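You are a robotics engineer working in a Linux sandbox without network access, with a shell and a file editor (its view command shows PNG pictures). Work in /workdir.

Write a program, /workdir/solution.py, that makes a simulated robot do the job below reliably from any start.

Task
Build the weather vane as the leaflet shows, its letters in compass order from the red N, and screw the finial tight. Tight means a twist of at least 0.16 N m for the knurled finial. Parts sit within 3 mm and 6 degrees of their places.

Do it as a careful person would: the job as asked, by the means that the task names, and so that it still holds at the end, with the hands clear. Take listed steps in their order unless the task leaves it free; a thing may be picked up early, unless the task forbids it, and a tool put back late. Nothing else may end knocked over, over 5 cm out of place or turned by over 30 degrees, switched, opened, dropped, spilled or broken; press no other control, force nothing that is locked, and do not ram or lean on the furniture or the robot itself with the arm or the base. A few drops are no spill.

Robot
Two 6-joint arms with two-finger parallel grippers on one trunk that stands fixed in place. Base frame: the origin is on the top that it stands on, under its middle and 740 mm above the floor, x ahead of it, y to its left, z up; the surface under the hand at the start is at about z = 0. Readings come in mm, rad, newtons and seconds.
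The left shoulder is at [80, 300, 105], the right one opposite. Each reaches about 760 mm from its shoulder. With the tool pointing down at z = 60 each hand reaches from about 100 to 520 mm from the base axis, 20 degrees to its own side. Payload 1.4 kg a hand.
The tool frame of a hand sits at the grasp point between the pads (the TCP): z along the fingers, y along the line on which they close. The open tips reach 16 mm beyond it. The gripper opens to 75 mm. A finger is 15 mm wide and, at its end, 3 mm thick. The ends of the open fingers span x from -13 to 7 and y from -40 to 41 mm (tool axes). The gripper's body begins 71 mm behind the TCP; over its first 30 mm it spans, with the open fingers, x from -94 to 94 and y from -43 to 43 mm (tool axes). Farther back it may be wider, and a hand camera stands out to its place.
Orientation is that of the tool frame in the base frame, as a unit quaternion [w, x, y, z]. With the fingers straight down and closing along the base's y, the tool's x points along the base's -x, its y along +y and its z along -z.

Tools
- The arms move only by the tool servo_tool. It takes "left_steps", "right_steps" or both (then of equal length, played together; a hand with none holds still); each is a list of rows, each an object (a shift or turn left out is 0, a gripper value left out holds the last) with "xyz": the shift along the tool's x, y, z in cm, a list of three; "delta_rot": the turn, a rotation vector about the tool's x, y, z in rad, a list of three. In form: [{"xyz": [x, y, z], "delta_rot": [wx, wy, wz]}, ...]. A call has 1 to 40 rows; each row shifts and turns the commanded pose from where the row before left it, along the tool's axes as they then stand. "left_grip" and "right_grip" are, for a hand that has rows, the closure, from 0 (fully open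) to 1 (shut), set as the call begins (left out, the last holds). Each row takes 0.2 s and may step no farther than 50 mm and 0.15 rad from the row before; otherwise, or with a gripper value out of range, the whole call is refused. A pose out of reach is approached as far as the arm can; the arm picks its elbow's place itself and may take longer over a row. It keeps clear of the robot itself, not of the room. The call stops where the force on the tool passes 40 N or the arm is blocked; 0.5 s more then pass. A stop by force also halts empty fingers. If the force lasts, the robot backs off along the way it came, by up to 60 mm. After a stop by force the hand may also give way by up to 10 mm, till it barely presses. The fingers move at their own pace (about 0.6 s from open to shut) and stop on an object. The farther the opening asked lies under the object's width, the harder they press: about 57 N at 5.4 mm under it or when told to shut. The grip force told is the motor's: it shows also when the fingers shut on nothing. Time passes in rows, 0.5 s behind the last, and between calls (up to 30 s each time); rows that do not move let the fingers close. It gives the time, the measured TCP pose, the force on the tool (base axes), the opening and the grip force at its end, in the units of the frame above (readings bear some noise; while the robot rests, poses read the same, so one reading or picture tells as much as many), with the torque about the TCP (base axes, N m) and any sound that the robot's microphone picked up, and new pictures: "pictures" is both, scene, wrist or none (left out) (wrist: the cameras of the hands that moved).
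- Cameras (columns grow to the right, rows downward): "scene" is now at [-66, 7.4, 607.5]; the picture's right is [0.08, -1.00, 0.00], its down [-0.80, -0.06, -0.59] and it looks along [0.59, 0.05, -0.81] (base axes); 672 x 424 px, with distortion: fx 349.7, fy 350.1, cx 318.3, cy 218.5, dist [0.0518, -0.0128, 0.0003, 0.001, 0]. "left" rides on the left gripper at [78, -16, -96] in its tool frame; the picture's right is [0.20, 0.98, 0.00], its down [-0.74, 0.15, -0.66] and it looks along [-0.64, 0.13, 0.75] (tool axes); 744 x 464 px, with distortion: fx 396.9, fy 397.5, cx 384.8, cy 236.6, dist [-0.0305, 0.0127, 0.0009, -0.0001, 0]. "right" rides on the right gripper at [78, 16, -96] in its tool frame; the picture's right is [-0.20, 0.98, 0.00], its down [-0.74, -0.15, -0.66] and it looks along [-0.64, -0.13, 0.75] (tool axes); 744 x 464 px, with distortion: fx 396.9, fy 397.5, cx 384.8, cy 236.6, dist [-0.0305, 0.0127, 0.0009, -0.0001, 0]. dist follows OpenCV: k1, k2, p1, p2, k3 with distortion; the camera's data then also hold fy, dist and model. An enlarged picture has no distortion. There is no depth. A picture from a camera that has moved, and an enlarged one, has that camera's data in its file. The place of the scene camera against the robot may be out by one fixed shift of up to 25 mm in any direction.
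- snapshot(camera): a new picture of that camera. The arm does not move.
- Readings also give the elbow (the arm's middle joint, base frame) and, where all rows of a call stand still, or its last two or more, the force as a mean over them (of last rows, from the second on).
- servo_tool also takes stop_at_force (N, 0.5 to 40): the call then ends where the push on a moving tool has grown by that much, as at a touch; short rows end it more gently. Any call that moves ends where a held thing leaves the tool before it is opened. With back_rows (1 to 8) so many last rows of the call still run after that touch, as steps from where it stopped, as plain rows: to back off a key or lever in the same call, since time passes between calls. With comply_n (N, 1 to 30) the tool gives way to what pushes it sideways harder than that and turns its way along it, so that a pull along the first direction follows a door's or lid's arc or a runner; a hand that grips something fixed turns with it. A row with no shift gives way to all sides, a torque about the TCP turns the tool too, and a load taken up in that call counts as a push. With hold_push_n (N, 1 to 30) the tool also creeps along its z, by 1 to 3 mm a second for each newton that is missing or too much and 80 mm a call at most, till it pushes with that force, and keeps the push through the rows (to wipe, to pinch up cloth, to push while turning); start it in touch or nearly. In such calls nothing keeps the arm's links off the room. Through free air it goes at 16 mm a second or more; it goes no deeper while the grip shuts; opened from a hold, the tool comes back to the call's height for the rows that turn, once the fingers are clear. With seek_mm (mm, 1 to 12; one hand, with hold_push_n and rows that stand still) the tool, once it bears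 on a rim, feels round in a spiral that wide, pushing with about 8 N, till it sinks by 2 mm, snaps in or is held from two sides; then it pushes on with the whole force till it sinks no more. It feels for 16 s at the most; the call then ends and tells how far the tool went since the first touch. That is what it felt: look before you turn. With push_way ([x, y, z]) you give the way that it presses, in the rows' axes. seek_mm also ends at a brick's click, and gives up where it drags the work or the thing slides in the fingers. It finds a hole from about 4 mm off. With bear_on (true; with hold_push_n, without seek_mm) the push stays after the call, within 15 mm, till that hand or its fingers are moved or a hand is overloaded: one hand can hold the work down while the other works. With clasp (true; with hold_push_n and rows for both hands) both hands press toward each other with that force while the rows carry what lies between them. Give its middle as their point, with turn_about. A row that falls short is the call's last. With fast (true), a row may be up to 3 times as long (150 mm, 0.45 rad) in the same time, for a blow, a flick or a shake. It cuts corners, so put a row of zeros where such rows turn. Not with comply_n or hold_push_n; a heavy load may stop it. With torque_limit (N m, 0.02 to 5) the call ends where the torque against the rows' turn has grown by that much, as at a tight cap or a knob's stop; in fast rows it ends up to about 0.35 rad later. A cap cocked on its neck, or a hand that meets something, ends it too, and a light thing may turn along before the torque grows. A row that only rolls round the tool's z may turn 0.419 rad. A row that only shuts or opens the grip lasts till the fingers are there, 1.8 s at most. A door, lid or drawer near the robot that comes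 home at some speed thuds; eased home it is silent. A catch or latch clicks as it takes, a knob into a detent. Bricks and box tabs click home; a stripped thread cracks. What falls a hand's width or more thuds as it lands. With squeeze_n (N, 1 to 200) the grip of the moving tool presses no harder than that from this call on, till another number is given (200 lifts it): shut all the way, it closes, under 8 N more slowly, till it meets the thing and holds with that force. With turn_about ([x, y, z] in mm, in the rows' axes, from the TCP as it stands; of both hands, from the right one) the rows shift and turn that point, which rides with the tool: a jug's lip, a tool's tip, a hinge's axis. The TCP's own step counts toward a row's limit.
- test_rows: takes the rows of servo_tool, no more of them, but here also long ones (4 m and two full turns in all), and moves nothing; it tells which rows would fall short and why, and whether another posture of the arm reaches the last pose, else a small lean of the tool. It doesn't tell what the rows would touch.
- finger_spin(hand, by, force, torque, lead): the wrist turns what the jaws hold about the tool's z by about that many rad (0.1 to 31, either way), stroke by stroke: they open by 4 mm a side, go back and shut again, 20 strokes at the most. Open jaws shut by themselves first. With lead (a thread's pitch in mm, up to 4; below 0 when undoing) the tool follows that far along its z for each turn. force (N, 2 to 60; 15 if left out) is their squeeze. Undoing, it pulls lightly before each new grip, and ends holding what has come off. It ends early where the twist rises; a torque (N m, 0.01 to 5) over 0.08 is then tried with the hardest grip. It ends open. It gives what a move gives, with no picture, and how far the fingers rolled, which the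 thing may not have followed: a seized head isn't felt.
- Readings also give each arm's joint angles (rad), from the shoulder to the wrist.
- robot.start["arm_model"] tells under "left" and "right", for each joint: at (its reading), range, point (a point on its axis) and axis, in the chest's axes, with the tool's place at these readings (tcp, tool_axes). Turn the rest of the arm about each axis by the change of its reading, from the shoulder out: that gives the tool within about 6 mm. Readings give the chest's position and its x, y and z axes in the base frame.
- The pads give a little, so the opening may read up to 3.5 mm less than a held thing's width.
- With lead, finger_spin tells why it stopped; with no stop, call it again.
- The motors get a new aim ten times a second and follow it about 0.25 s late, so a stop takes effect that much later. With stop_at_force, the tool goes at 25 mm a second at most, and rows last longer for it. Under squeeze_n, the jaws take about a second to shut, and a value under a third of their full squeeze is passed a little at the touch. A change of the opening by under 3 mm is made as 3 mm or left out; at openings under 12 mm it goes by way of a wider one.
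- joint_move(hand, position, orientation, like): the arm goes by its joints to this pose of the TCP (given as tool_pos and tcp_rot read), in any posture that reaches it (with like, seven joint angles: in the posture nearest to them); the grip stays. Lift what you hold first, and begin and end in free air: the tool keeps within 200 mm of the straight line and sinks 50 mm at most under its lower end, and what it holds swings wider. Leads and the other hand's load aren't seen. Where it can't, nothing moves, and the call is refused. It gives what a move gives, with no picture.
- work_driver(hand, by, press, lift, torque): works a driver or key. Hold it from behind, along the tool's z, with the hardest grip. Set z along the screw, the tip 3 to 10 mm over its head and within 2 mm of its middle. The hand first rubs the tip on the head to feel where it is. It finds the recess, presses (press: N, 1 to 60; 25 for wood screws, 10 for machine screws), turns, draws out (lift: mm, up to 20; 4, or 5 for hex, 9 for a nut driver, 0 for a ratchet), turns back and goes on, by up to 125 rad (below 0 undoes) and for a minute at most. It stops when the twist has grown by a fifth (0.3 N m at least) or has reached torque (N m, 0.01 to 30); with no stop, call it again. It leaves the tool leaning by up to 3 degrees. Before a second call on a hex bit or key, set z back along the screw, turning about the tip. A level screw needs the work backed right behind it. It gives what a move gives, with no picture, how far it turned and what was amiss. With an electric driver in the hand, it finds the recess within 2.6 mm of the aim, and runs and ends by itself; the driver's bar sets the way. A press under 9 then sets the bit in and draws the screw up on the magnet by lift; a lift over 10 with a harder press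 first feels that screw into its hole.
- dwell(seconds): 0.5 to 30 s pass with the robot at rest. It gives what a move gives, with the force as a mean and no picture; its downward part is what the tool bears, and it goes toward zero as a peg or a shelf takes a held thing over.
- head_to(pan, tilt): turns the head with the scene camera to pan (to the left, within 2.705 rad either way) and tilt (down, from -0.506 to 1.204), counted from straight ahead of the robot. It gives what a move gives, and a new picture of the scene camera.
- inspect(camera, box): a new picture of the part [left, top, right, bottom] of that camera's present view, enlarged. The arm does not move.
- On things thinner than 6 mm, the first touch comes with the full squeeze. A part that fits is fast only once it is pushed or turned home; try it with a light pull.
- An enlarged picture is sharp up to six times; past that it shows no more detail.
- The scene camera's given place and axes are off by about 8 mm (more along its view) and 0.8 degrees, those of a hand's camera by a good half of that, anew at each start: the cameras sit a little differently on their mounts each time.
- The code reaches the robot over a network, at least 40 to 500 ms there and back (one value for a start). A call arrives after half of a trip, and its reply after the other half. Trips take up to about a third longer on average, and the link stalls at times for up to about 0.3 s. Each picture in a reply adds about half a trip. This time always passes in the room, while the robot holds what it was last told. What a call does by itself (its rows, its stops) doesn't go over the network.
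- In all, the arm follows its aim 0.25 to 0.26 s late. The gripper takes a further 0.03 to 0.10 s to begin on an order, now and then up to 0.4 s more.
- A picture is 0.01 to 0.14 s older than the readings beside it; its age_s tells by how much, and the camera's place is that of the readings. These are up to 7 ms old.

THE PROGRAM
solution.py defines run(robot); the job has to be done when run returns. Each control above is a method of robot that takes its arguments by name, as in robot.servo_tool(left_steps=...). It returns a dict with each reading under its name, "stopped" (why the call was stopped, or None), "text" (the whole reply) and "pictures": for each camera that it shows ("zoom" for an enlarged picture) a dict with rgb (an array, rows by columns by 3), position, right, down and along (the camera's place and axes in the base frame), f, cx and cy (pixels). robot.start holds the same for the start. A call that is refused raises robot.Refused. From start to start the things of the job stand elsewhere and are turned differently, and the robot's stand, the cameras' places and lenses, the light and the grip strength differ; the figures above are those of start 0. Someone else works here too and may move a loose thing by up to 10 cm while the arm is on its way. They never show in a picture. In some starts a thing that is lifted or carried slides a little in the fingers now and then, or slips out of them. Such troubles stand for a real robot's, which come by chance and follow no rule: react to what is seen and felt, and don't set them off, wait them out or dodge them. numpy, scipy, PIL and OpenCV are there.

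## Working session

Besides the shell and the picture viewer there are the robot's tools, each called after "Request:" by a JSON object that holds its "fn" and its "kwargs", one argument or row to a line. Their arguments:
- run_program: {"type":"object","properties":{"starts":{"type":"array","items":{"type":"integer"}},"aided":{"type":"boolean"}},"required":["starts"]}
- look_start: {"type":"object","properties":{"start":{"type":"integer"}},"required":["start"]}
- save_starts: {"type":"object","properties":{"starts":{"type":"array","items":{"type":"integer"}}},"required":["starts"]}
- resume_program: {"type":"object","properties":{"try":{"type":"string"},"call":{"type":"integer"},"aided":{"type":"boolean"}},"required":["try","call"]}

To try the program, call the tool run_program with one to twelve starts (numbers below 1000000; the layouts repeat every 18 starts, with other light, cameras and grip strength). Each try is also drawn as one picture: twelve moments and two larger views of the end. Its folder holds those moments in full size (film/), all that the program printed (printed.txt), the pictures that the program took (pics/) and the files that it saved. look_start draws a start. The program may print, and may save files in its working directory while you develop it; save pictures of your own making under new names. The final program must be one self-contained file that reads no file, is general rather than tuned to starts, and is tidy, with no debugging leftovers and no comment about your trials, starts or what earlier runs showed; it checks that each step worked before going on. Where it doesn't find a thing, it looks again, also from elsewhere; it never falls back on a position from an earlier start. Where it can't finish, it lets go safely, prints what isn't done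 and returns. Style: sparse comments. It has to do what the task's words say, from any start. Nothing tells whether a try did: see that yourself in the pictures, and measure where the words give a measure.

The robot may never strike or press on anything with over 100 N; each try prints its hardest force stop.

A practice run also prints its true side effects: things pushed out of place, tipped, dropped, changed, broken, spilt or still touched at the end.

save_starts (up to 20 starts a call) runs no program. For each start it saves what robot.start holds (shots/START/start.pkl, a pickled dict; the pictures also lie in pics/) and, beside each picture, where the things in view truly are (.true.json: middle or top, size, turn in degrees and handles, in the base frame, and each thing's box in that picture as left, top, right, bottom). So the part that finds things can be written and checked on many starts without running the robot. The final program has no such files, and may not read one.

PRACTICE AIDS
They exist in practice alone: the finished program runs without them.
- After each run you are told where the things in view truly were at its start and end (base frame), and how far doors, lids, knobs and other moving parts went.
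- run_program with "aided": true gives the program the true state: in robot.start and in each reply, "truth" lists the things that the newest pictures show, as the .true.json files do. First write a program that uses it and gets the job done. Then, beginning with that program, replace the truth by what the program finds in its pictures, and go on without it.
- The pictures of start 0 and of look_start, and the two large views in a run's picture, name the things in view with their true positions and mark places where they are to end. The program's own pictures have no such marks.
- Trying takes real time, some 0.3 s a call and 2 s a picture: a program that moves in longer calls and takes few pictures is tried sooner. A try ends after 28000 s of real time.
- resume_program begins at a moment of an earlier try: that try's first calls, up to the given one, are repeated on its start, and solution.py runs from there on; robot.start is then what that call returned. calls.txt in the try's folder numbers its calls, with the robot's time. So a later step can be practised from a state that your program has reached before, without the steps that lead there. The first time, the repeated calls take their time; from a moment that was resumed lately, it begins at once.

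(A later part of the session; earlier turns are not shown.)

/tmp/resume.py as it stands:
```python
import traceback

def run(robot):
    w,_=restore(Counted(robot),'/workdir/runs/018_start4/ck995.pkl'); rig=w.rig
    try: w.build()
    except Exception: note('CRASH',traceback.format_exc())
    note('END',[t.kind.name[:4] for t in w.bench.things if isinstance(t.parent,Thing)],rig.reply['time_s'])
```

View /workdir/runs/020_start4/film.png

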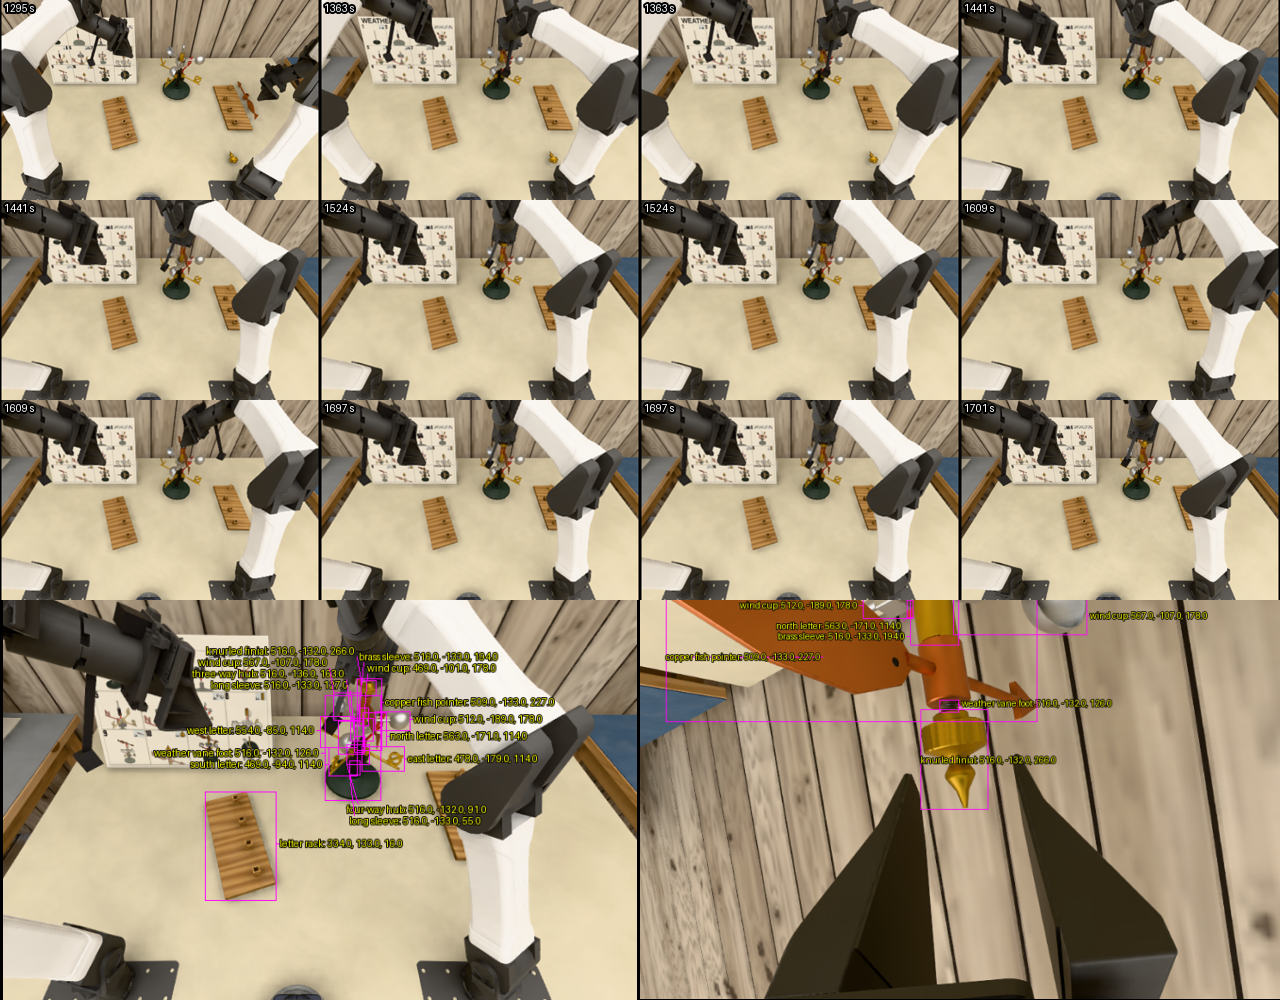

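```bash
cd /workdir; ls; ls runs; wc -l src/*.py dev/*.py; cat build.sh; cat dev/res.sh; cat dev/hooks.py
```

```text
bak
build.sh
dev
pics
runs
shots
solution.py
src
start0
survey
sv
002_start0
003_start0
004_start0
005_start4
006_start4
007_start4
007_start6
008_start6
009_start6
010_start0
010_start1
010_start10
010_start11
010_start2
010_start3
010_start4
010_start5
010_start6
010_start7
010_start8
010_start9
011_start12
011_start13
011_start14
011_start15
011_start16
011_start17
012_start18
013_start19
013_start20
013_start21
013_start22
013_start23
013_start24
013_start25
013_start26
013_start27
014_start28
014_start29
014_start30
014_start31
014_start32
014_start33
014_start34
014_start35
015_start4
016_start4
017_start4
018_start4
019_start4
020_start4
   160 src/a_kin.py
   114 src/b_solid.py
   162 src/c_parts.py
   178 src/d_hand.py
   253 src/e_fit.py
   225 src/f_rig.py
   333 src/g_find.py
   152 src/h_bench.py
   243 src/i_plan.py
   182 src/j_look.py
   304 src/k_work.py
   166 src/l_build.py
    12 dev/an4.py
     9 dev/an5.py
    17 dev/d1.py
    23 dev/d10.py
    17 dev/d11.py
    15 dev/d12.py
    26 dev/d2.py
    23 dev/d3.py
    31 dev/d4.py
    31 dev/d5.py
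    11 dev/d6.py
    17 dev/d7.py
     7 dev/d8.py
    10 dev/d9.py
    20 dev/e1.py
    12 dev/e2.py
    25 dev/e3.py
    18 dev/e4.py
    27 dev/e5.py
    12 dev/e6.py
    24 dev/e7.py
     8 dev/fake.py
    12 dev/g1.py
    24 dev/g2.py
    24 dev/g3.py
    28 dev/g4.py
    40 dev/g5.py
    70 dev/geo.py
    88 dev/hooks.py
     9 dev/mont.py
    18 dev/ov1.py
    38 dev/p1.py
    21 dev/p2.py
     9 dev/p3.py
     8 dev/r1.py
     6 dev/r2.py
    13 dev/s1.py
     7 dev/s2.py
     6 dev/s3.py
     8 dev/s4.py
     9 dev/s5.py
     8 dev/sh.py
     3 dev/sub.py
     9 dev/t2.py
    13 dev/t_kin.py
    62 dev/vis.py
    20 dev/x1.py
    18 dev/x2.py
    49 dev/xlib.py
  3487 total
#!/bin/bash
cd /workdir
if [ "$1" = final ]; then cat src/*.py | grep -v '#dbg$' > solution.py; else cat src/*.py dev/hooks.py "$@" > solution.py; fi
#!/bin/bash
# res.sh RUN CALL [extra python]: builds a solution that resumes from a checkpoint
d=$(ls -d /workdir/runs/$1*)
cat > /tmp/resume.py <<EOT
import traceback
$3
def run(robot):
    w,_=restore(Counted(robot),'$d/ck$2.pkl'); rig=w.rig
    try: ${4:-w.build()}
    except Exception: note('CRASH',traceback.format_exc())
    note('END',[t.kind.name[:4] for t in w.bench.things if isinstance(t.parent,Thing)],rig.reply['time_s'])
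EOT
cd /workdir; ./build.sh /tmp/resume.py; python -c "import solution" && basename $d

import pickle, time, os
_T0=time.time(); _N=[0]; _LOG=[None]; _RIG=[None]; _CALLS=[0]
def _fmt(x):
    if isinstance(x,np.ndarray): return '['+' '.join(_fmt(v) for v in x)+']'
    if isinstance(x,(float,np.floating)): return f'{x:.2f}'.rstrip('0').rstrip('.') if abs(x)<10 else f'{x:.1f}'.rstrip('0').rstrip('.')
    if isinstance(x,(list,tuple)): return '('+' '.join(_fmt(v) for v in x)+')'
    return str(x)
def note(*a):
    if a[0]=='move' and not MOVES: return
    if _LOG[0] is None: _LOG[0]=open('log.txt','w')
    print(f'{time.time()-_T0:.0f}s c{_CALLS[0]} i{_N[0]}',*map(_fmt,a),file=_LOG[0],flush=True)
SHOW=True; MOVES=False
def show(tag,views,bodies):
    if SHOW:
        ims=[]
        for view in views:
            im=(255*(view.rgb[:,:,::-1]/255.)**0.75).astype(np.uint8)
            for b in bodies:
                o=Outline(view,b,bodies,220); o.match(0.6)
                if not len(o.P): continue
                r=o.misses()[0]; good=(o.found>0)&(abs(r)<0.3+0.9*o.mm)
                for u,g in zip(o.u,good): cv2.circle(im,tuple(np.int32(u*8)),9,(0,200,0) if g else (255,0,255),-1,cv2.LINE_AA,3)
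            ims.append(im if len(views)==1 else cv2.resize(im,(640,400),interpolation=cv2.INTER_AREA))
        cv2.imwrite(f'i{_N[0]:03d}_{tag}.jpg',np.hstack(ims),[1,80])
    _N[0]+=1
class Counted:
    def __init__(s,robot): s.r=robot; s.start=robot.start; s.Refused=robot.Refused
    def __getattr__(s,n):
        def f(**k):
            _CALLS[0]+=1
            return getattr(s.r,n)(**k)
        return f
ALLKINDS={k.name:k for k in [LONG_SLEEVE,BRASS_SLEEVE,HUB4,HUB3,CUP,FISH,FINIAL,FOOT,LETTER_RACK,CUP_RACK,LEAFLET,BOSS]+LETTERS}
def checkpoint(w,extra=None):
    rig,b=w.rig,w.bench; frames=b.things+[a.frame for a in rig.arms.values()]
    st=dict(calls=_CALLS[0],wall=b.wall,head=rig.head.T,scene=rig.scene.T,lenses={n:{k:v for k,v in l.items() if k in('rgb','f','cx','cy','dist')} for n,l in rig.lenses.items()},extra=extra,
        things=[(t.kind.name,t.T,frames.index(t.parent) if t.parent else None,{k:getattr(t,k) for k in ('quality','checked','disturbed','proud')}) for t in b.things],round=w.round,
        arms={h:dict(errors=a.errors,lag=a.lag,way=a.way,order=a.order,mount=a.mount.T,held=b.things.index(a.held) if a.held else None,width=a.width) for h,a in rig.arms.items()})
    for l in st['lenses'].values(): l['rgb']=l['rgb'].shape
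    pickle.dump(st,open(f'ck{_CALLS[0]}.pkl','wb')); note('CHECKPOINT',_CALLS[0])
def restore(robot,path):
    global _T0; _T0=time.time()
    st=pickle.load(open(path,'rb')); _CALLS[0]=st['calls']
    fake=dict(position=[0,0,0],right=EX,down=EY,along=EZ)
    robot.start=dict(robot.start); robot.start['pictures']={n:dict(fake,**dict(l,rgb=np.zeros(l['rgb'],np.uint8))) for n,l in st['lenses'].items()}
    rig=Rig(robot); b=Bench(rig); w=(Builder if 'Builder' in globals() else Worker)(rig,b); b.wall=st['wall']; rig.head.T=st['head']; rig.scene.T=st['scene']
    b.things=[Thing(ALLKINDS[n],T) for n,T,_,_ in st['things']]; frames=b.things+[a.frame for a in rig.arms.values()]; b.foot=b.things[0]
    for t,(_,_,p,q) in zip(b.things,st['things']): t.parent=None if p is None else frames[p]; t.__dict__.update(q)
    for h,a in rig.arms.items():
        s=st['arms'][h]; a.errors,a.lag,a.way,a.order,a.mount.T=s['errors'],s['lag'],s['way'],s['order'],s['mount']
        a.held=None if s['held'] is None else b.things[s['held']]; a.width=s['width']; a.update()
    w.round=st['round']; L=pickle.load(open(os.path.dirname(path)+'/survey.pkl','rb')); pickle.dump(L,open('survey.pkl','wb')); q=L[1]
    b.sight=Sight(View(cv2.imdecode(q[0],1),q[1],q[2],rig.scene),b.wall)
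    return w,st['extra']
def keep_survey(whole,view):
    if not os.path.exists('survey.pkl'): pickle.dump([(cv2.imencode('.png',v.rgb)[1],v.f,v.centre,v.frame.parent.T) for v in (whole,view)],open('survey.pkl','wb'))
def _statics():
    L=[]
    for k in ALLKINDS.values(): L+=[k,k.solid]
    return L+[FINGERS[1],FINGERS[-1],BODIES['left'],BODIES['right'],TABLE]+LINKS
_SAVED={}
class _P(pickle.Pickler):
    def persistent_id(s,o):
        if id(o) in s.ids: return ('s',s.ids[id(o)])
        if isinstance(o,type) and globals().get(o.__name__) is o: return ('c',o.__name__)
        if isinstance(o,(Counted,Sight)): return ('n',)
        if isinstance(o,np.ndarray) and o.ndim==3 and o.size>50000:
            if o.dtype!=np.uint8: return ('n',)
            key=(o.shape,int(o[::7,::7].sum()))
            if key not in _SAVED: _SAVED[key]=len(_SAVED); cv2.imwrite(f'm/p{_SAVED[key]}.png',o,[16,1])
            return ('i',_SAVED[key])
def dump(*a):
    if not SHOW: return
    os.makedirs('m',exist_ok=True)
    with open(f'm/{_N[0]}.pkl','wb') as f:
        p=_P(f); p.ids={id(o):k for k,o in enumerate(_statics())}; p.dump(a)
def undump(d,n):
    import glob
    d=glob.glob(f'/workdir/runs/{d}*')[0]; S=_statics()
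    class U(pickle.Unpickler):
        def persistent_load(s,p):
            if p[0]=='s': return S[p[1]]
            if p[0]=='c': return globals()[p[1]]
            if p[0]=='i': return cv2.imread(f'{d}/m/p{p[1]}.png')
    a=U(open(f'{d}/m/{n}.pkl','rb')).load()
    for v in list(a[2])+[c[0] for c in a[6]]: v.__init__(v.rgb,v.f,v.centre,v.frame,v.blockers,v.inner)
    return a
```

```bash
cd /workdir; cat src/k_work.py
```

```text
# ---------------------------------------------------------------- taking and fitting one part

IN_HAND, STANDING, LYING = (1.5, 0.6, 1.5, 2, 3, 2), (2, 2, 0.6, 0.5, 0.5, 4), (2.5, 2.5, 1.5, 4, 4, 4)
STROKES, TWIST_SQUEEZE, PITCH = 14, 15.0, 1.25
SQUEEZE, SAG = 30.0, pose((0.2, 0, 0.4), ry(2.3 * DEG))


class Worker(Observer):
    def approach(self, plan):
        """Brings the open fingers round a part."""
        arm, part, opening = plan.arm, plan.part, plan.width + 2 * PLAY

        def tool(back):
            return backed(part.world() @ plan.symmetry @ plan.grasp, back)

        self.travel(arm, ik(arm.hand, tool(BACK)), opening)
        whole, seen = self.locate(arm)
        context = [(whole, t) for t in seen if t is not part and t.parent is None]
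        for attempt in range(5):
            bodies, loose = self.bench.mounted(part) if part.parent else ([part], {part: STANDING if part.T[2, 2] > 0.9999 else LYING})
            if not attempt:
                loose[arm.frame] = NEW_POSE
            views = self.views_of([arm], np.vstack([part.balls()[:, :3], apply(arm.frame.T, [(0, 0, 10)])]), 11 if attempt else 17)
            fit = self.measure([arm], views, bodies, loose, 3.0 if attempt else 9.0, () if attempt else context)
            if fit.support(part) < 0.42:
                fit.undo()
                part.checked = False
                raise Trouble(f'the {part.kind.name} is not where it was')
            arm.learn()
            miss = (inv(tool(14)) @ arm.frame.T)[:3, 3]
            if attempt and norm(miss[:2]) < 0.9 + 0.4 * attempt:
                break
            Q = ik(arm.hand, np.array([tool(14), tool(0)]))
            if self.bench.obstacles(arm, [part]).of_arm(arm.hand, Q, opening).min() < -2 or joint_margin(Q - arm.error(Q)).min() < 0.02:
                raise Trouble(f'the {part.kind.name} lies otherwise than was thought')
            arm.come(tool(14), tool(0)[:3, 2] * 16)
        note('pick miss', miss)  #dbg
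        arm.follow(arm.line(tool(0)), 40)

    def pick(self, plan):
        arm, part = plan.arm, plan.part
        self.approach(plan)
        off = (inv(part.world() @ plan.symmetry @ plan.grasp) @ arm.frame.T)[:3, 3]
        arm.grip(0, SQUEEZE)
        note('width', arm.opening, off)  #dbg
        part.checked = False
        if not -3.7 < arm.opening - plan.width < 3:
            arm.grip(plan.width + 2 * PLAY)
            raise Trouble(f'the fingers missed the {part.kind.name}')
        arm.take(part, inv(plan.grasp @ pose(off * (1, 0, 1))), plan.width)
        arm.follow(arm.line(shifted(arm.frame.T, LIFT * EZ)), 45)
        self.find_in_hand([arm])

    def swung(self, part, swings, measure, enough):
        """Fits a held part from several swings in the fingers, till each view agrees well enough; gives the best fit."""
        start, found = part.T, []
        for swing in swings:
            part.T = turning(rot(swing * DEG), vec(-2, 0, 10)) @ start
            fit = measure()
            found.append((fit.support() + fit.support(part), fit, {frame: frame.T for frame in fit.before}))
            least = min([o.support() for o in fit.outlines if o.body is part and o.weight.sum() > 0.2 * fit.seen(part)], default=0)
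            fit.before[part] = start
            fit.undo()
            if least > enough:
                break
        _, fit, poses = max(found, key=lambda f: f[0])
        for frame, T in poses.items():
            frame.T = T
        return fit

    def find_in_hand(self, arms):
        """Measures how a part sits in the fingers, also if it has slid or swung in them."""
        arm, part = arms[0], arms[0].held
        views = self.views_of(arms, part.balls()[:, :3], 22)
        swings = [EY * a for a in (0, 12, -12, 25, -25, 40, -40, 60, -60)]
        swings += [part.T[:3, 0] * a for a in (15, -15, 35, -35, 60, -60) if arm.width < 7]
        fit = self.swung(part, swings, lambda: self.measure(arms, views, [part], {part: (3, 1, 3, 4, 6, 4)}, 10.0), 0.58)
        if fit.support(part) < 0.42:
            fit.undo()
            raise Trouble(f'the {part.kind.name} is not seen in the fingers')
        for arm in arms:
            arm.learn()

    def post_watcher(self, plan):
        """Puts the idle arm where it is out of the way and its camera sees the place where a part engages."""
        worker, arm, site = plan.arm, self.arms[OTHER[plan.arm.hand]], plan.site
        if arm.held:
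            return []
        pick, hover = plan.part.world() @ plan.symmetry @ plan.grasp, site.goal(site.entry) @ plan.grasp
        mouth = apply(site.goal(site.entry), (0, 0, -PEG * (site.way == 'peg')))
        poses = [pick, shifted(pick, 90 * EZ), shifted(hover, 40 * EZ), site.goal(plan.height) @ plan.grasp]
        poses += [turning(rz(-a), mouth) @ hover for a in np.linspace(0, plan.turn or FIRST_STROKE, 5) if site.way == 'screw']
        work = ik(worker.hand, np.array(poses))
        work = np.vstack([work, np.linspace(work[1], work[2], 6)])
        Q, eyes, cost = self.posts(arm, mouth, (230, 280, 340, 400, 470), (8, 20, 32, 45))
        centres, radii = arm_balls(arm.hand, Q)
        room = ball_gaps(centres, radii, worker.balls(work)).min(1)
        lines = np.vstack([beads(P, self.rig.scene.world()[:3, 3], 22) for P in (mouth, pick[:3, 3])])
        cost += np.where(room > 30, 30 * np.exp(-abs(room) / 25), np.inf) + 3 * (ball_gaps(centres, radii, lines).min(1) < 0)
        cost += 2 * (unit(mouth - eyes) @ unit(mouth - (hover @ worker.mount.T)[:3, 3])) ** 2
        cost[0] -= 1.0
        blockers = [(BODIES[worker.hand], hover)] + [(f, hover @ pose(s * plan.width / 2 * EY)) for s, f in FINGERS.items()]
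        blockers += [(t.solid, t.world()) for t in self.bench.things if t.parent and t is not plan.part and site.way == 'peg' and t is not site.host]
        live = np.argsort(cost)[:min(60, np.isfinite(cost).sum())]
        cost[live] += 8 * self.hidden_share(eyes[live], mouth + np.vstack([ring(6, z, 4) for z in (-6, 1, 8, 16)]), blockers)
        if not len(live):
            self.park(arm)
            return []
        best = live[cost[live].argmin()]
        note('post', arm.hand, best, cost[best], room[best])  #dbg
        if best:
            self.travel(arm, Q[best])
            self.locate(arm)
        return [arm]

    def gauge(self, plan, arms, search=3.0, new=False):
        """Measures a held part against its site: how far its leading end is from the seat, and how it is turned."""
        part, site = plan.part, plan.site
        tip = vec(0, 0, -PEG * (site.way == 'peg'))
        views = self.views_of(arms, apply(part.world(), tip) + np.vstack([ring(20, z, 4) for z in (-30, 45)]), 8 + search)
        if new and site.way == 'peg':
            self.bench.find_turn(site.host, views, 0.5)
        bodies, loose = self.bench.mounted(site.host)
        bodies += [t for t in self.bench.on(self.bench.foot)[-2:] if t.kind in ROUND]
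        loose.update({part: IN_HAND, arms[0].frame: NEW_POSE if new else NEAR_POSE})
        swings = 5 * np.vstack([0 * EX, EY, -EY, EX, -EX, EZ, -EZ])[:7 if new else 1]
        fit = self.swung(part, swings, lambda: self.measure(arms, views, [part] + bodies, loose, search), 0.68)
        if fit.support(part) < 0.42 or fit.support(site.host) < 0.35:
            fit.undo()
            self.find_in_hand(arms)
            fit = self.measure(arms, views, [part] + bodies, loose, 12.0)
            if fit.support(site.host) < 0.3:
                fit.undo()
                raise Trouble(f'the {site.host.kind.name} is not where it was')
        for arm in arms:
            arm.learn()
        off = inv(site.goal()) @ part.world()
        note('off', apply(off, tip) - tip - site.entry * EZ, rotvec(off[:3, :3]) / DEG, np.sqrt(np.diag(fit.doubt(part, tip, site.host))))  #dbg
        return apply(off, tip) - tip, rotvec(off[:3, :3])

    def engage(self, plan, arms):
        """Lines a held part up over its site and lowers it till it is seen to have entered."""
        arm, part, site = plan.arm, plan.part, plan.site

        def tool(height):
            T = site.goal(height) @ inv(part.T)
            if reach_cost(arm, [T[None]], 0.01)[0] == np.inf:
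                raise Trouble(f'the {part.kind.name} sits badly in the fingers')
            return T

        self.travel(arm, ik(arm.hand, tool(site.entry + HOVER)))
        self.locate(arm)
        for attempt in range(4):
            arm.come(tool(site.entry + 13), -12 * EZ)
            self.gauge(plan, arms, 9.0, True)
            for k in range(7):
                arm.come(tool(site.entry + 4.5), -15 * EZ)
                at, turn = self.gauge(plan, arms)
                slack = 1 + 0.12 * k
                if norm(at[:2]) < 0.8 * slack and norm(turn[:2]) < 1.2 * DEG * slack and (site.way != 'peg' or abs(turn[2]) < 2.5 * DEG * slack):
                    break
            depth = 4.5 if site.way == 'screw' else 7.0
            arm.go_on(shifted(arm.frame.T, (site.entry - depth - at[2]) * EZ))
            at, turn = self.gauge(plan, arms, 6.0)
            if at[2] < site.entry - (0.6 if site.way == 'screw' else 3.0) and norm(at[:2]) < 2.0:
                return at[2]
        raise Trouble(f'the {part.kind.name} does not go in')

    def let_go(self, arm, host, T):
        part, width = arm.held, arm.width
        part.T, part.parent, arm.held = T, host, None
        arm.grip(width + 2 * PLAY)
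        self.back_off(arm)

    def back_off(self, arm):
        """Draws a hand out along its fingers, or upward where that is freer."""
        T, obstacles = arm.frame.T, self.bench.obstacles(arm)
        lines = [arm.line(shifted(backed(T, back), up * EZ)) for back, up in ((BACK, 0), (BACK, 12), (BACK / 2, 0), (BACK / 2, 25), (0, 30))]
        worth = [obstacles.of_arm(arm.hand, Q, arm.opening).clip(None, 6).mean() - 0.5 * k - 50 * (joint_margin(Q - arm.error(Q)).min() < 0)
                 for k, Q in enumerate(lines)]
        arm.follow(lines[int(np.argmax(worth))], 70)

    def place(self, plan, arms):
        arm, part, site = plan.arm, plan.part, plan.site
        height = self.engage(plan, arms)
        seat = site.seat
        if site.way == 'screw':
            self.twist(arm, FIRST_STROKE, 1.5)
            seat = pose(height * EZ) @ seat
        else:
            while height > plan.height + 1:
                goal = max(plan.height - 1.2, height - 50)
                if site.way == 'slide':
                    site.seat = pose(site.seat[:3, 3], rz(heading(part.world()[:3, 0]) - heading(site.host.world()[:3, 0])))
                arm.follow(arm.line(site.goal(goal) @ inv(part.T)), 40)
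                height = min(self.gauge(plan, arms, 5.0)[0][2], goal + 1.2)
            seat = site.seat @ SAG if site.way == 'peg' else site.seat
        self.let_go(arm, site.host, seat)
        part.checked = False
        self.check_seat(part, arms)

    def check_seat(self, part, arms):
        """Measures a part that was let go of on the vane; one that isn't there is forgotten."""
        views, seat = self.views_of(arms, part.balls()[:, :3], 20), part.T
        if part.kind in (HUB3, HUB4, FISH):
            self.bench.find_turn(part, views, PI if part.kind is FISH else part.kind.period / 2)
        elif part.parent.kind in WAYS:
            self.bench.find_turn(part.parent, views, 0.7)
        bodies, loose = self.bench.mounted(part)
        loose[part] = (0.4, 0.4, 6, 2, 2, 4)
        fit = self.measure(arms, views, bodies, loose, 7.0)
        part.proud = part.T[2, 3] - seat[2, 3]
        note('seated', part.kind.name, fit.support(part), (inv(seat) @ part.T)[:3, 3], rotvec((inv(seat) @ part.T)[:3, :3]) / DEG)  #dbg
        if fit.support(part) < 0.4:
            raise Trouble(f'the {part.kind.name} is not seen on the vane')
        part.checked = True

    def lay(self, plan):
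        """Puts a held part down on the table."""
        arm, part, site = plan.arm, plan.part, plan.site
        self.travel(arm, ik(arm.hand, site.goal(site.entry + HOVER) @ inv(part.T)))
        self.locate(arm)
        self.find_in_hand([arm])
        arm.come(site.goal(0.3) @ inv(part.T), -25 * EZ)
        self.let_go(arm, None, site.seat)
        views = self.views_of([arm], part.balls()[:, :3], 20)
        part.disturbed = True
        part.checked = self.measure([arm], views, [part], {part: STANDING if part.T[2, 2] > 0.9999 else LYING}, 9.0).support(part) > 0.55
        arm.learn()

    def twist(self, arm, turn, sink=0.0, speed=90.0):
        """Swings a hand clockwise about the mast."""
        axis, T = self.bench.foot.T[:3, 3], arm.frame.T
        steps = np.linspace(0, 1, int(abs(turn) / 0.05) + 2)[1:]
        arm.follow(ik(arm.hand, np.array([shifted(turning(rz(-turn * t), axis) @ T, -sink * t * EZ) for t in steps])), speed)

    def sweep(self, hub, plan):
        """Turns a hub on the mast by leading it between open fingers."""
        arm, idle = plan.arm, self.arms[OTHER[plan.arm.hand]]
        if self.bench.obstacles(idle, extra=self.bench.swept([CUP, *LETTERS])).of_arm(idle.hand, idle.q[None], idle.opening)[0] < 15:
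            self.park(idle)
        self.approach(plan)
        slack = math.copysign(PLAY / norm((arm.frame.T - hub.world())[:2, 3]), plan.turn)
        start, hub.T = hub.T, hub.T @ pose(R=rz(plan.turn))
        self.twist(arm, -plan.turn - slack / 2, speed=55.0)
        self.back_off(arm)
        views = self.views_of([arm], np.vstack([t.balls()[:, :3] for t in [hub] + self.bench.on(hub)]), 25)
        self.bench.find_turn(hub, views, 0.8)
        bodies, loose = self.bench.mounted(hub)
        self.measure([arm], views, bodies + self.bench.on(hub), {**loose, arm.frame: NEW_POSE}, 7.0)
        note('swept', plan.turn / DEG, rotvec((inv(start) @ hub.T)[:3, :3]) / DEG)  #dbg

    def gauge_finial(self, finial, arms):
        """Measures how far the finial stands above its seat."""
        bench = self.bench
        sleeve, fish = bench.on(bench.foot)[-3:-1]
        boss = Thing(BOSS, fish.T)
        boss.parent = bench.foot
        views = self.views_of(arms, apply(finial.world(), np.vstack([ring(18, z, 4) for z in (-55, 42)])), 8)
        fit = self.measure(arms, views, [finial, boss, sleeve, bench.foot], {bench.foot: SHIFTING, finial: (0.2, 0.2, 2, 0.5, 0.5, 0.1)}, 5.0)
        if fit.support(finial) < 0.42:
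            fit.undo()
            finial.checked = False
            raise Trouble('the finial is not seen on the mast')
        for arm in arms:
            arm.learn()
        finial.T = pose(finial.T[2, 3] * EZ, rz(heading(finial.T[:3, 0])))
        note('finial', finial.T[2, 3] - SEATS[-1], bench.foot.T[:3, 3], np.sqrt(np.diag(fit.doubt(finial, 0 * EZ, sleeve))))  #dbg
        return finial.T[2, 3] - SEATS[-1]

    def screw(self, finial):
        """Turns the finial down stroke by stroke."""
        foot = self.bench.foot
        plan = plan_strokes(self.bench, finial)
        if plan.cost == np.inf:
            raise Trouble('no hand can turn the finial')
        note('STROKES', plan.arm.hand, plan.cost, plan.turn / DEG, plan.start / DEG)  #dbg
        arm, turn = plan.arm, plan.turn
        finial.T = pose(finial.T[2, 3] * EZ, rz(plan.start))
        plan.site, arm.width = Site(foot, pose(SEATS[-1] * EZ, rz(plan.start)), 6.0, 'screw'), plan.width

        def arc(a, b, sink=0.0):
            t = np.linspace(0, 1, int(abs(b - a) / 0.05) + 2)
            return ik(arm.hand, finial.world() @ pose(-sink * t[:, None] * EZ, rz(-a - (b - a) * t)) @ plan.grasp)

        arms = [arm] + self.post_watcher(plan)
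        self.approach(plan)
        for k in range(3):
            arm.follow(arc(turn * k / 3, turn * (k + 1) / 3), 90, learn=0.5)
            self.gauge_finial(finial, arms)
        for stroke in range(STROKES):
            arm.follow(arc(turn, 0), 150)
            if stroke % 4 == 0 or finial.T[2, 3] < SEATS[-1] + 2:
                self.gauge_finial(finial, arms)
            arm.grip(0, TWIST_SQUEEZE)
            note('gripped', arm.opening, self.rig.reply[arm.hand + '_wrist_torque'], self.rig.reply[arm.hand + '_ft_force'])  #dbg
            sink = PITCH * turn / (2 * PI)
            arm.follow(arc(0, turn, sink + 0.5), 110)
            note('stroke', stroke, self.rig.reply[arm.hand + '_wrist_torque'], self.rig.reply[arm.hand + '_ft_force'], (arm.order - arm.read) * 1000, self.rig.reply.get('sound'), 'crack' in self.rig.reply['text'])  #dbg
            finial.T = shifted(finial.T, -min(sink, max(0, finial.T[2, 3] - SEATS[-1])) * EZ)
            arm.grip(plan.width + 2 * PLAY)
        self.back_off(arm)
```

```bash
cd /workdir; cat src/l_build.py; cat src/f_rig.py
```

```text
# ---------------------------------------------------------------- the job

EASY, FAIR = 7.0, 15.0


class Builder(Worker):
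    def __init__(self, rig, bench):
        super().__init__(rig, bench)
        self.tight, self.round = False, 0

    def due(self):
        """The host of the next parts by the leaflet, and their kinds."""
        bench = self.bench
        stack = bench.on(bench.foot)
        for hub in stack:
            riders = [t.kind for t in bench.on(hub)]
            if len(riders) < WAYS.get(hub.kind, 0):
                return hub, [CUP] if hub.kind is HUB3 else [kind for kind in LETTERS if kind not in riders]
        return bench.foot, list(STACK[len(stack):len(stack) + 1])

    def sites(self, kind, host, any_turn=False):
        if host is self.bench.foot:
            seat = SEATS[len(self.bench.on(host))]
            return [Site(host, S @ pose(seat * EZ), MAST_TOP - seat, 'screw' if kind is FINIAL else 'slide') for S in turns(24)]
        angles = np.arange(24) * PI / 12 if any_turn else np.arange(WAYS[host.kind]) * host.kind.period
        for rider in [] if any_turn else self.bench.on(host):
            at = heading(rider.T[:3, 3])
            if kind is CUP:
                angles = angles[abs(wrap(angles - at)) > 0.5]
            else:
                angles = angles[abs(wrap(angles - at + (LETTERS.index(kind) - LETTERS.index(rider.kind)) * PI / 2)) < 0.5]
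        return [Site(host, pose(R=rz(a)) @ pose((SOCKET_R, 0, HUB_HEIGHT)), PEG, 'peg') for a in angles]

    def onward_cost(self, part, host):
        """What it would cost to fit a part from where it lies, with its hub turned to suit."""
        free = [] if host is self.bench.foot else self.bench.on(host) + [host]
        return plan_transfer(self.bench, part, pick_options(self.bench, part), self.sites(part.kind, host, True), free).cost

    def choose(self, parts, host):
        """The best next move: straight to the vane, after a turn of the hub, by way of the table, or clearing a neighbour."""
        bench = self.bench
        options = {part: pick_options(bench, part) for part in parts}
        best = cheaper(plan_transfer(bench, part, options[part], self.sites(part.kind, host)) for part in parts)
        if best.cost > EASY and host is not bench.foot:
            for part in parts:
                plan = plan_with_turn(bench, part, options[part], self.sites(part.kind, host))
                best = cheaper([best, plan] if abs(plan.turn) > 0.1 else [best])
        for part in parts:
            if best.cost > FAIR:
                plan = plan_put_down(bench, part, options[part], lambda: self.onward_cost(part, host) + 3, self.round)
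                best = cheaper([best, plan])
        for part in parts:
            near = [t for t in bench.on(None) if t.kind.rests and t.kind.leans and t not in parts and norm(t.middle() - part.middle()) < t.solid.radius + 110]
            for other in near if best.cost > FAIR else []:
                cost = plan_transfer(bench, part, pick_options(bench, part, [other]), self.sites(part.kind, host, True), [other]).cost
                if cost + 5 < best.cost:
                    best = cheaper([best, plan_put_down(bench, other, pick_options(bench, other), lambda: cost + 3, self.round)])
        return best

    def choose_sweep(self, hub, turn):
        """Leads a hub through as much of a turn as a hand does well at once."""
        plans = [plan_sweep(self.bench, hub, turn / parts) for parts in (1, 1.5, 2, 3, 4.5) if parts == 1 or abs(turn / parts) > 0.3]
        return min(plans, key=lambda plan: plan.cost + 5 * abs(turn / (plan.turn or 1e-6)))

    def begin(self):
        """Calibrates the hands' cameras, parks the arms and surveys the table."""
        for hand, arm in self.arms.items():
            arm.follow([vec(arm.q[0], -0.35, 1.7, 1.25, 0, 0)], 200)
            arm.sync()
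            arm.follow([vec(-0.3 * SIDE[hand], -0.2, 1.9, 1.3, 0, 0)], 200, learn=0.7)
            self.calibrate_camera(arm)
            arm.follow([vec(SIDE[hand], -0.3, 1.5, 1.3, 0, 0), PARK[hand]], 220, learn=0.7)
        self.rig.turn_head(0.0, 0.9)
        self.bench.survey()

    def deliver(self, arm, host, kinds, wish=None):
        """Takes a held part to the vane if it is due and can get there, and else to the table."""
        bench, part = self.bench, arm.held
        options = [(arm, inv(part.T)[None], vec(arm.width), vec(0), np.eye(4)[None])]
        if wish and wish.site.way == 'lay':
            plan = plan_transfer(bench, part, options, [wish.site])
        else:
            plan = plan_transfer(bench, part, options, self.sites(part.kind, host)) if part.kind in kinds else Plan()
        if plan.cost > (wish.cost if wish else 0) + FAIR:
            plan = cheaper([plan, plan_put_down(bench, part, options, lambda: 8 + min(40, self.onward_cost(part, host) * (part.kind in kinds)), self.round)])
        if plan.cost == np.inf:
            raise Trouble(f'there is no place for the {part.kind.name}')
        note('DELIVER', plan.site.way, plan.cost, plan.height)  #dbg
        if plan.site.way == 'lay':
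            self.lay(plan)
        else:
            self.place(plan, [arm] + self.post_watcher(plan))

    def advance(self):
        """Makes the next move; gives False when there is none left."""
        bench = self.bench
        host, kinds = self.due()
        for arm in self.arms.values():
            if arm.held:
                self.deliver(arm, host, kinds)
                return True
        if not kinds:
            return self.finish()
        self.look_around(kinds)
        parts = [t for t in bench.on(None) if t.kind in kinds]
        if not parts:
            raise Trouble(f'the {kinds[0].name} is not found')
        for part in parts:
            if not part.checked:
                self.examine(part)
                return True
        plan = self.choose(parts, host)
        if plan.cost == np.inf:
            parts[0].checked = False
            raise Trouble(f'no hand gets at the {parts[0].kind.name}')
        note('PLAN', plan.part.kind.name, plan.arm.hand, plan.site.way, plan.cost, plan.width, plan.height, plan.turn / DEG)  #dbg
        if plan.turn:
            sweep = self.choose_sweep(host, plan.turn)
            if sweep.cost == np.inf:
                raise Trouble(f'no hand can turn the {host.kind.name}')
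            self.sweep(host, sweep)
        elif not plan.part.checked:
            self.examine(plan.part)
        else:
            if plan.site.way != 'lay':
                self.post_watcher(plan)
            self.pick(plan)
            self.deliver(plan.arm, host, kinds, plan)
        return True

    def finish(self):
        self.screw(self.bench.on(self.bench.foot)[-1])
        checkpoint(self)  #dbg
        return False

    def recover(self):
        """Gets the hands clear and looks at everything anew."""
        for arm in self.arms.values():
            if arm.held and arm.opening < arm.width - 4.2:
                self.bench.things.remove(arm.held)
                arm.held = None
                arm.grip(arm.width + 2 * PLAY)
            if self.bench.obstacles(arm).of_arm(arm.hand, arm.q[None], arm.opening, arm.load())[0] < 12:
                if arm.held:
                    arm.follow(arm.line(shifted(arm.frame.T, 25 * EZ)), 50)
                else:
                    self.back_off(arm)
        for arm in self.arms.values():
            self.park(arm)
        self.bench.review()

    def build(self):
        troubles = 0
        for self.round in range(self.round, 90):
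            try:
                checkpoint(self)  #dbg
                if not self.advance():
                    break
            except Trouble as trouble:
                note('TROUBLE', trouble)  #dbg
                troubles += 1
                if troubles > 3:
                    break
                self.recover()


# ---------------------------------------------------------------- driving the robot

class Trouble(Exception):
    """A step did not work out."""


class Stopped(Trouble):
    """A move ended early."""


STILL = [{'xyz': [0, 0, 0]}]
FRICTION = vec(9, 20, 22, 23, 15, 13) / 1000
SIDE_STEP = vec(10, 12, 14, 20, 20, 20) / 1000
OPEN = 75.0
LINKS = [Solid([lathe([(r, -r), (r, length + r * 0.8)], 10)], step=200) for r, length in ((50, UPPER), (50, FORE), (42, WRIST), (45, 55))]


def camera_pose(picture):
    U, _, V = np.linalg.svd(np.c_[picture['right'], picture['down'], picture['along']])
    return pose(picture['position'], U @ V)


def frame_along(a, b):
    z = unit(b - a)
    x = unit(np.cross(z, (0.3, 0.5, 0.81)))
    return pose(a, np.c_[x, np.cross(z, x), z])


class Arm:
    """One arm. Postures given to it are true ones; it allows for its own reading error and for joint friction."""

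    def __init__(self, rig, hand):
        self.rig, self.hand = rig, hand
        self.frame = Frame(pose())
        self.fingers = [Frame(pose(), self.frame, solid=FINGERS[s]) for s in (1, -1)]
        self.body = Frame(pose(), self.frame, solid=BODIES[hand])
        self.links = [Frame(pose(), solid=s) for s in LINKS]
        self.errors, self.held, self.width = [], None, 0.0
        self.lag, self.way = {1: FRICTION.copy(), -1: -FRICTION}, np.zeros(6)
        self.update()
        self.order = self.read.copy()
        self.mount = Frame(inv(fk(hand, self.read)) @ camera_pose(rig.robot.start['pictures'][hand]), self.frame)

    def update(self):
        reply, hand, s = self.rig.reply, self.hand, SIDE[self.hand]
        a = reply[hand + '_joint angles']
        T = fk(hand, vec(-s * a[0], a[1], a[3], a[4], -s * (a[5] - PI / 2), -s * a[6]))
        self.read = ik(hand, pose(reply[hand + '_tool_pos'], T[:3, :3]))
        self.opening = float(reply[hand + '_gripper_width'])
        self.q = self.read + self.error(self.read)
        shoulder, elbow, wrist, H, self.frame.T = arm_points(hand, self.q)
        self.frame.expect(self.frame.T, None)
        for finger, side in zip(self.fingers, (1, -1)):
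            finger.T = pose((0, side * self.opening / 2, 0))
        joints = [shoulder, elbow, wrist, H[:3, 3], apply(H, (-55, 0, 0))]
        for link, a, b in zip(self.links, joints, joints[1:]):
            link.T = frame_along(a, b)

    def error(self, q):
        """True minus read joint angles, from the nearest postures at which the hand's camera told them."""
        if not self.errors:
            return np.zeros_like(q)
        at, error = map(np.array, zip(*self.errors))
        w = 1 / (((q[..., None, :] - at) ** 2).sum(-1) + 1e-3) ** 2
        return w @ error / (w.sum(-1, keepdims=True) + 0.3)

    def learn(self):
        """Takes the fitted pose of the hand as the true one."""
        self.errors = [e for e in self.errors if norm(e[0] - self.read) > 0.3]
        self.errors.append((self.read, ik(self.hand, self.frame.T) - self.read))
        self.update()

    def orders(self, path, speed):
        """Joint orders, one a row, that lead through the true postures of path."""
        path = np.array(path)
        path = np.vstack([self.read, path - self.error(path - self.error(path))])
        dense = np.vstack([path[:1]] + [joint_line(a, b, 3.0)[1:] for a, b in zip(path, path[1:])])
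        T = fk(self.hand, dense)
        steps = np.maximum(np.linalg.norm(np.diff(T[:, :3, 3], axis=0), axis=1), 230 * np.linalg.norm(np.diff(dense, axis=0), axis=1))
        along = np.r_[0, np.cumsum(steps + 1e-6)]
        n = int(along[-1] / (0.2 * speed) * 1.2) + 2
        pace = np.minimum(np.minimum(np.arange(1, n + 1) / 2, np.arange(n, 0, -1) / 3.5), 1)
        at = np.r_[0, np.cumsum(pace)] / pace.sum() * along[-1]
        Q = np.array([np.interp(at, along, column) for column in dense.T]).T
        out, mark = [], Q[0]
        for k in range(1, n + 1):
            ahead = Q[min(n, k + 1)] - mark
            moving = abs(ahead) > 0.003
            self.way = np.where(moving, np.sign(ahead), self.way)
            mark = np.where(moving, Q[k], mark)
            out.append(Q[k] + np.where(self.way > 0, self.lag[1], np.where(self.way < 0, self.lag[-1], 0)))
        return out, Q

    def rows(self, orders):
        """Rows that take the commanded pose through joint orders, within the limits of a row."""
        rows = []
        for q in orders:
            T = fk(self.hand, np.linspace(self.order, q, 2))
            while np.max([np.divide(apart(A, B), (48, 0.145)) for A, B in zip(T, T[1:])]) > 1:
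                T = fk(self.hand, np.linspace(self.order, q, len(T) + 1))
            rows += [{'xyz': (d[:3, 3] / 10).tolist(), 'delta_rot': rotvec(d[:3, :3]).tolist()} for d in inv(T[:-1]) @ T[1:]]
            self.order = q
        return rows

    def send(self, rows, **options):
        why = None
        for k in range(0, len(rows), 40):
            try:
                why = why or self.rig.call('servo_tool', **{self.hand + '_steps': rows[k:k + 40]}, **options)['stopped']
            except self.rig.robot.Refused as refusal:
                why = str(refusal)
        if why or abs(self.order - self.read).max() > 0.17:
            note('STOP', why, self.order, self.read, self.rig.reply[self.hand + '_wrist_torque'])  #dbg
            if 'torque_limit' in options:
                self.rig.call('servo_tool', **{self.hand + '_steps': STILL}, **self.jaws(self.width + 2 * PLAY))
            self.order, self.way = self.read.copy(), np.zeros(6)
            self.sync()
            raise Stopped(f'the {self.hand} arm did not get where it was sent: {why}')

    def follow(self, path, speed=160.0, learn=0.0, **options):
        """With learn, so much of how far the joints then trail their orders is taken for friction from now on."""
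        orders, Q = self.orders(path, speed)
        self.send(self.rows(orders), **options)
        sure = abs(Q - Q[-1]).max(0) > 0.006
        note('move', self.hand, (self.read - Q[-1]) * 1000, (self.order - self.read) * 1000, self.way, fk(self.hand, self.read)[:3, 3] - fk(self.hand, Q[-1])[:3, 3])  #dbg
        for way, lag in self.lag.items():
            lag += learn * np.clip(self.order - self.read - lag, -0.015, 0.015) * (sure & (self.way == way))

    def line(self, *poses):
        """Postures along straight lines from where the hand is through poses."""
        poses = (self.frame.T,) + poses
        steps = [between(A, B, int(max(np.divide(apart(A, B), (8, 0.04)))) + 1)[1:] for A, B in zip(poses, poses[1:])]
        return ik(self.hand, np.concatenate(steps))

    def come(self, T, way_in, speed=45.0):
        """Arrives at T along the vector way_in, after a side step that gives each joint's friction a known sense."""
        path = ik(self.hand, between(shifted(T, -way_in), T, 4))
        moves = path[-1] - path[0]
        sense = np.where(abs(moves) > 0.003, np.sign(moves), vec(1, 1, 1, -1, 1, 1))
        self.follow([path[0] - sense * np.maximum(0, SIDE_STEP - abs(moves)), *path], speed, learn=1.0)

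    def go_on(self, T):
        """Carries the last move on to T, with the joints' friction as it stands."""
        self.send(self.rows(self.order + np.linspace(0, 1, 4)[1:, None] * (ik(self.hand, T) - self.q)))

    def sync(self):
        """Makes the commanded pose a known one."""
        T = fk(self.hand, self.order)
        x, y, z, w = Rot.from_matrix(T[:3, :3]).as_quat().tolist()
        try:
            self.rig.call('joint_move', hand=self.hand, position=T[:3, 3].tolist(), orientation=[w, x, y, z],
                          like=[float(a) for a in self.rig.reply[self.hand + '_joint angles']])
        except self.rig.robot.Refused:
            note('sync refused')  #dbg
            pass

    def take(self, part, T, width):
        part.T, part.parent, self.held, self.width = T, self.frame, part, width

    def load(self):
        return None if self.held is None else np.c_[apply(self.held.T, self.held.kind.balls[:, :3]), self.held.kind.balls[:, 3]]

    def balls(self, Q=None):
        centres, radii = arm_balls(self.hand, self.q[None] if Q is None else Q)
        return np.c_[centres.reshape(-1, 3), np.tile(radii, len(centres))]

    def jaws(self, opening, squeeze=200.0):
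        return {} if opening is None else {self.hand + '_grip': float(np.clip(1 - opening / OPEN, 0, 1)), 'squeeze_n': squeeze}

    def grip(self, opening, squeeze=200.0):
        self.send(STILL * (1 if opening else 3), **self.jaws(opening, squeeze))


class Rig:
    """The robot's arms and cameras."""

    def __init__(self, robot):
        self.robot, self.reply = robot, robot.start
        self.arms = {hand: Arm(self, hand) for hand in SIDE}
        self.lenses = {name: dict(robot.start['pictures'][name]) for name in ('scene', 'left', 'right')}
        self.head = Frame(camera_pose(self.lenses['scene']))
        self.scene = Frame(pose(), self.head)

    def call(self, tool, **arguments):
        reply = getattr(self.robot, tool)(**arguments)
        if 'left_tool_pos' in reply:
            self.reply = reply
            for arm in self.arms.values():
                arm.update()
        return reply

    def turn_head(self, pan, tilt):
        self.head.T = camera_pose(self.call('head_to', pan=pan, tilt=tilt)['pictures']['scene'])

    def frame_of(self, camera):
        return self.scene if camera == 'scene' else self.arms[camera].mount

    def pixels(self, camera, P):
        """Where points of the world fall in a camera's plain picture."""
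        lens, C = self.lenses[camera], apply(inv(self.frame_of(camera).world()), P)
        x = C[..., :2] / np.maximum(C[..., 2:], 10.0)
        r2 = np.minimum((x * x).sum(-1, keepdims=True), 2.0)
        return x * (1 + lens['dist'][0] * r2 + lens['dist'][1] * r2 ** 2) * lens['f'] + (lens['cx'], lens['cy'])

    def size(self, camera):
        return vec(*self.lenses[camera]['rgb'].shape[1::-1])

    def enlarge(self, camera, middle, half):
        """The view of a box about a pixel, at least half pixels wide and high to either side."""
        size = self.size(camera)
        half = size * np.clip((half / size).max(), 1 / 12, 0.5)
        middle = np.clip(middle, half, size - half)
        picture = self.call('inspect', camera=camera, box=[int(round(x)) for x in (*(middle - half), *(middle + half))])['pictures']['zoom']
        blockers = []
        for hand, arm in self.arms.items():
            blockers += [(f, 1.0) for f in arm.fingers] if hand == camera else [(f, 2.0) for f in arm.fingers + [arm.body] + arm.links]
        return View(picture['rgb'], picture['f'], (picture['cx'], picture['cy']), self.frame_of(camera), blockers)

    def look(self, camera, P, spare):
        """The view that just takes in points, with some mm to spare."""
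        u = np.clip(self.pixels(camera, P), 0, self.size(camera))
        distance = np.linalg.norm(P - self.frame_of(camera).world()[:3, 3], axis=1).min()
        return self.enlarge(camera, (u.min(0) + u.max(0)) / 2, np.ptp(u, axis=0) / 2 + spare / distance * self.lenses[camera]['f'])
```

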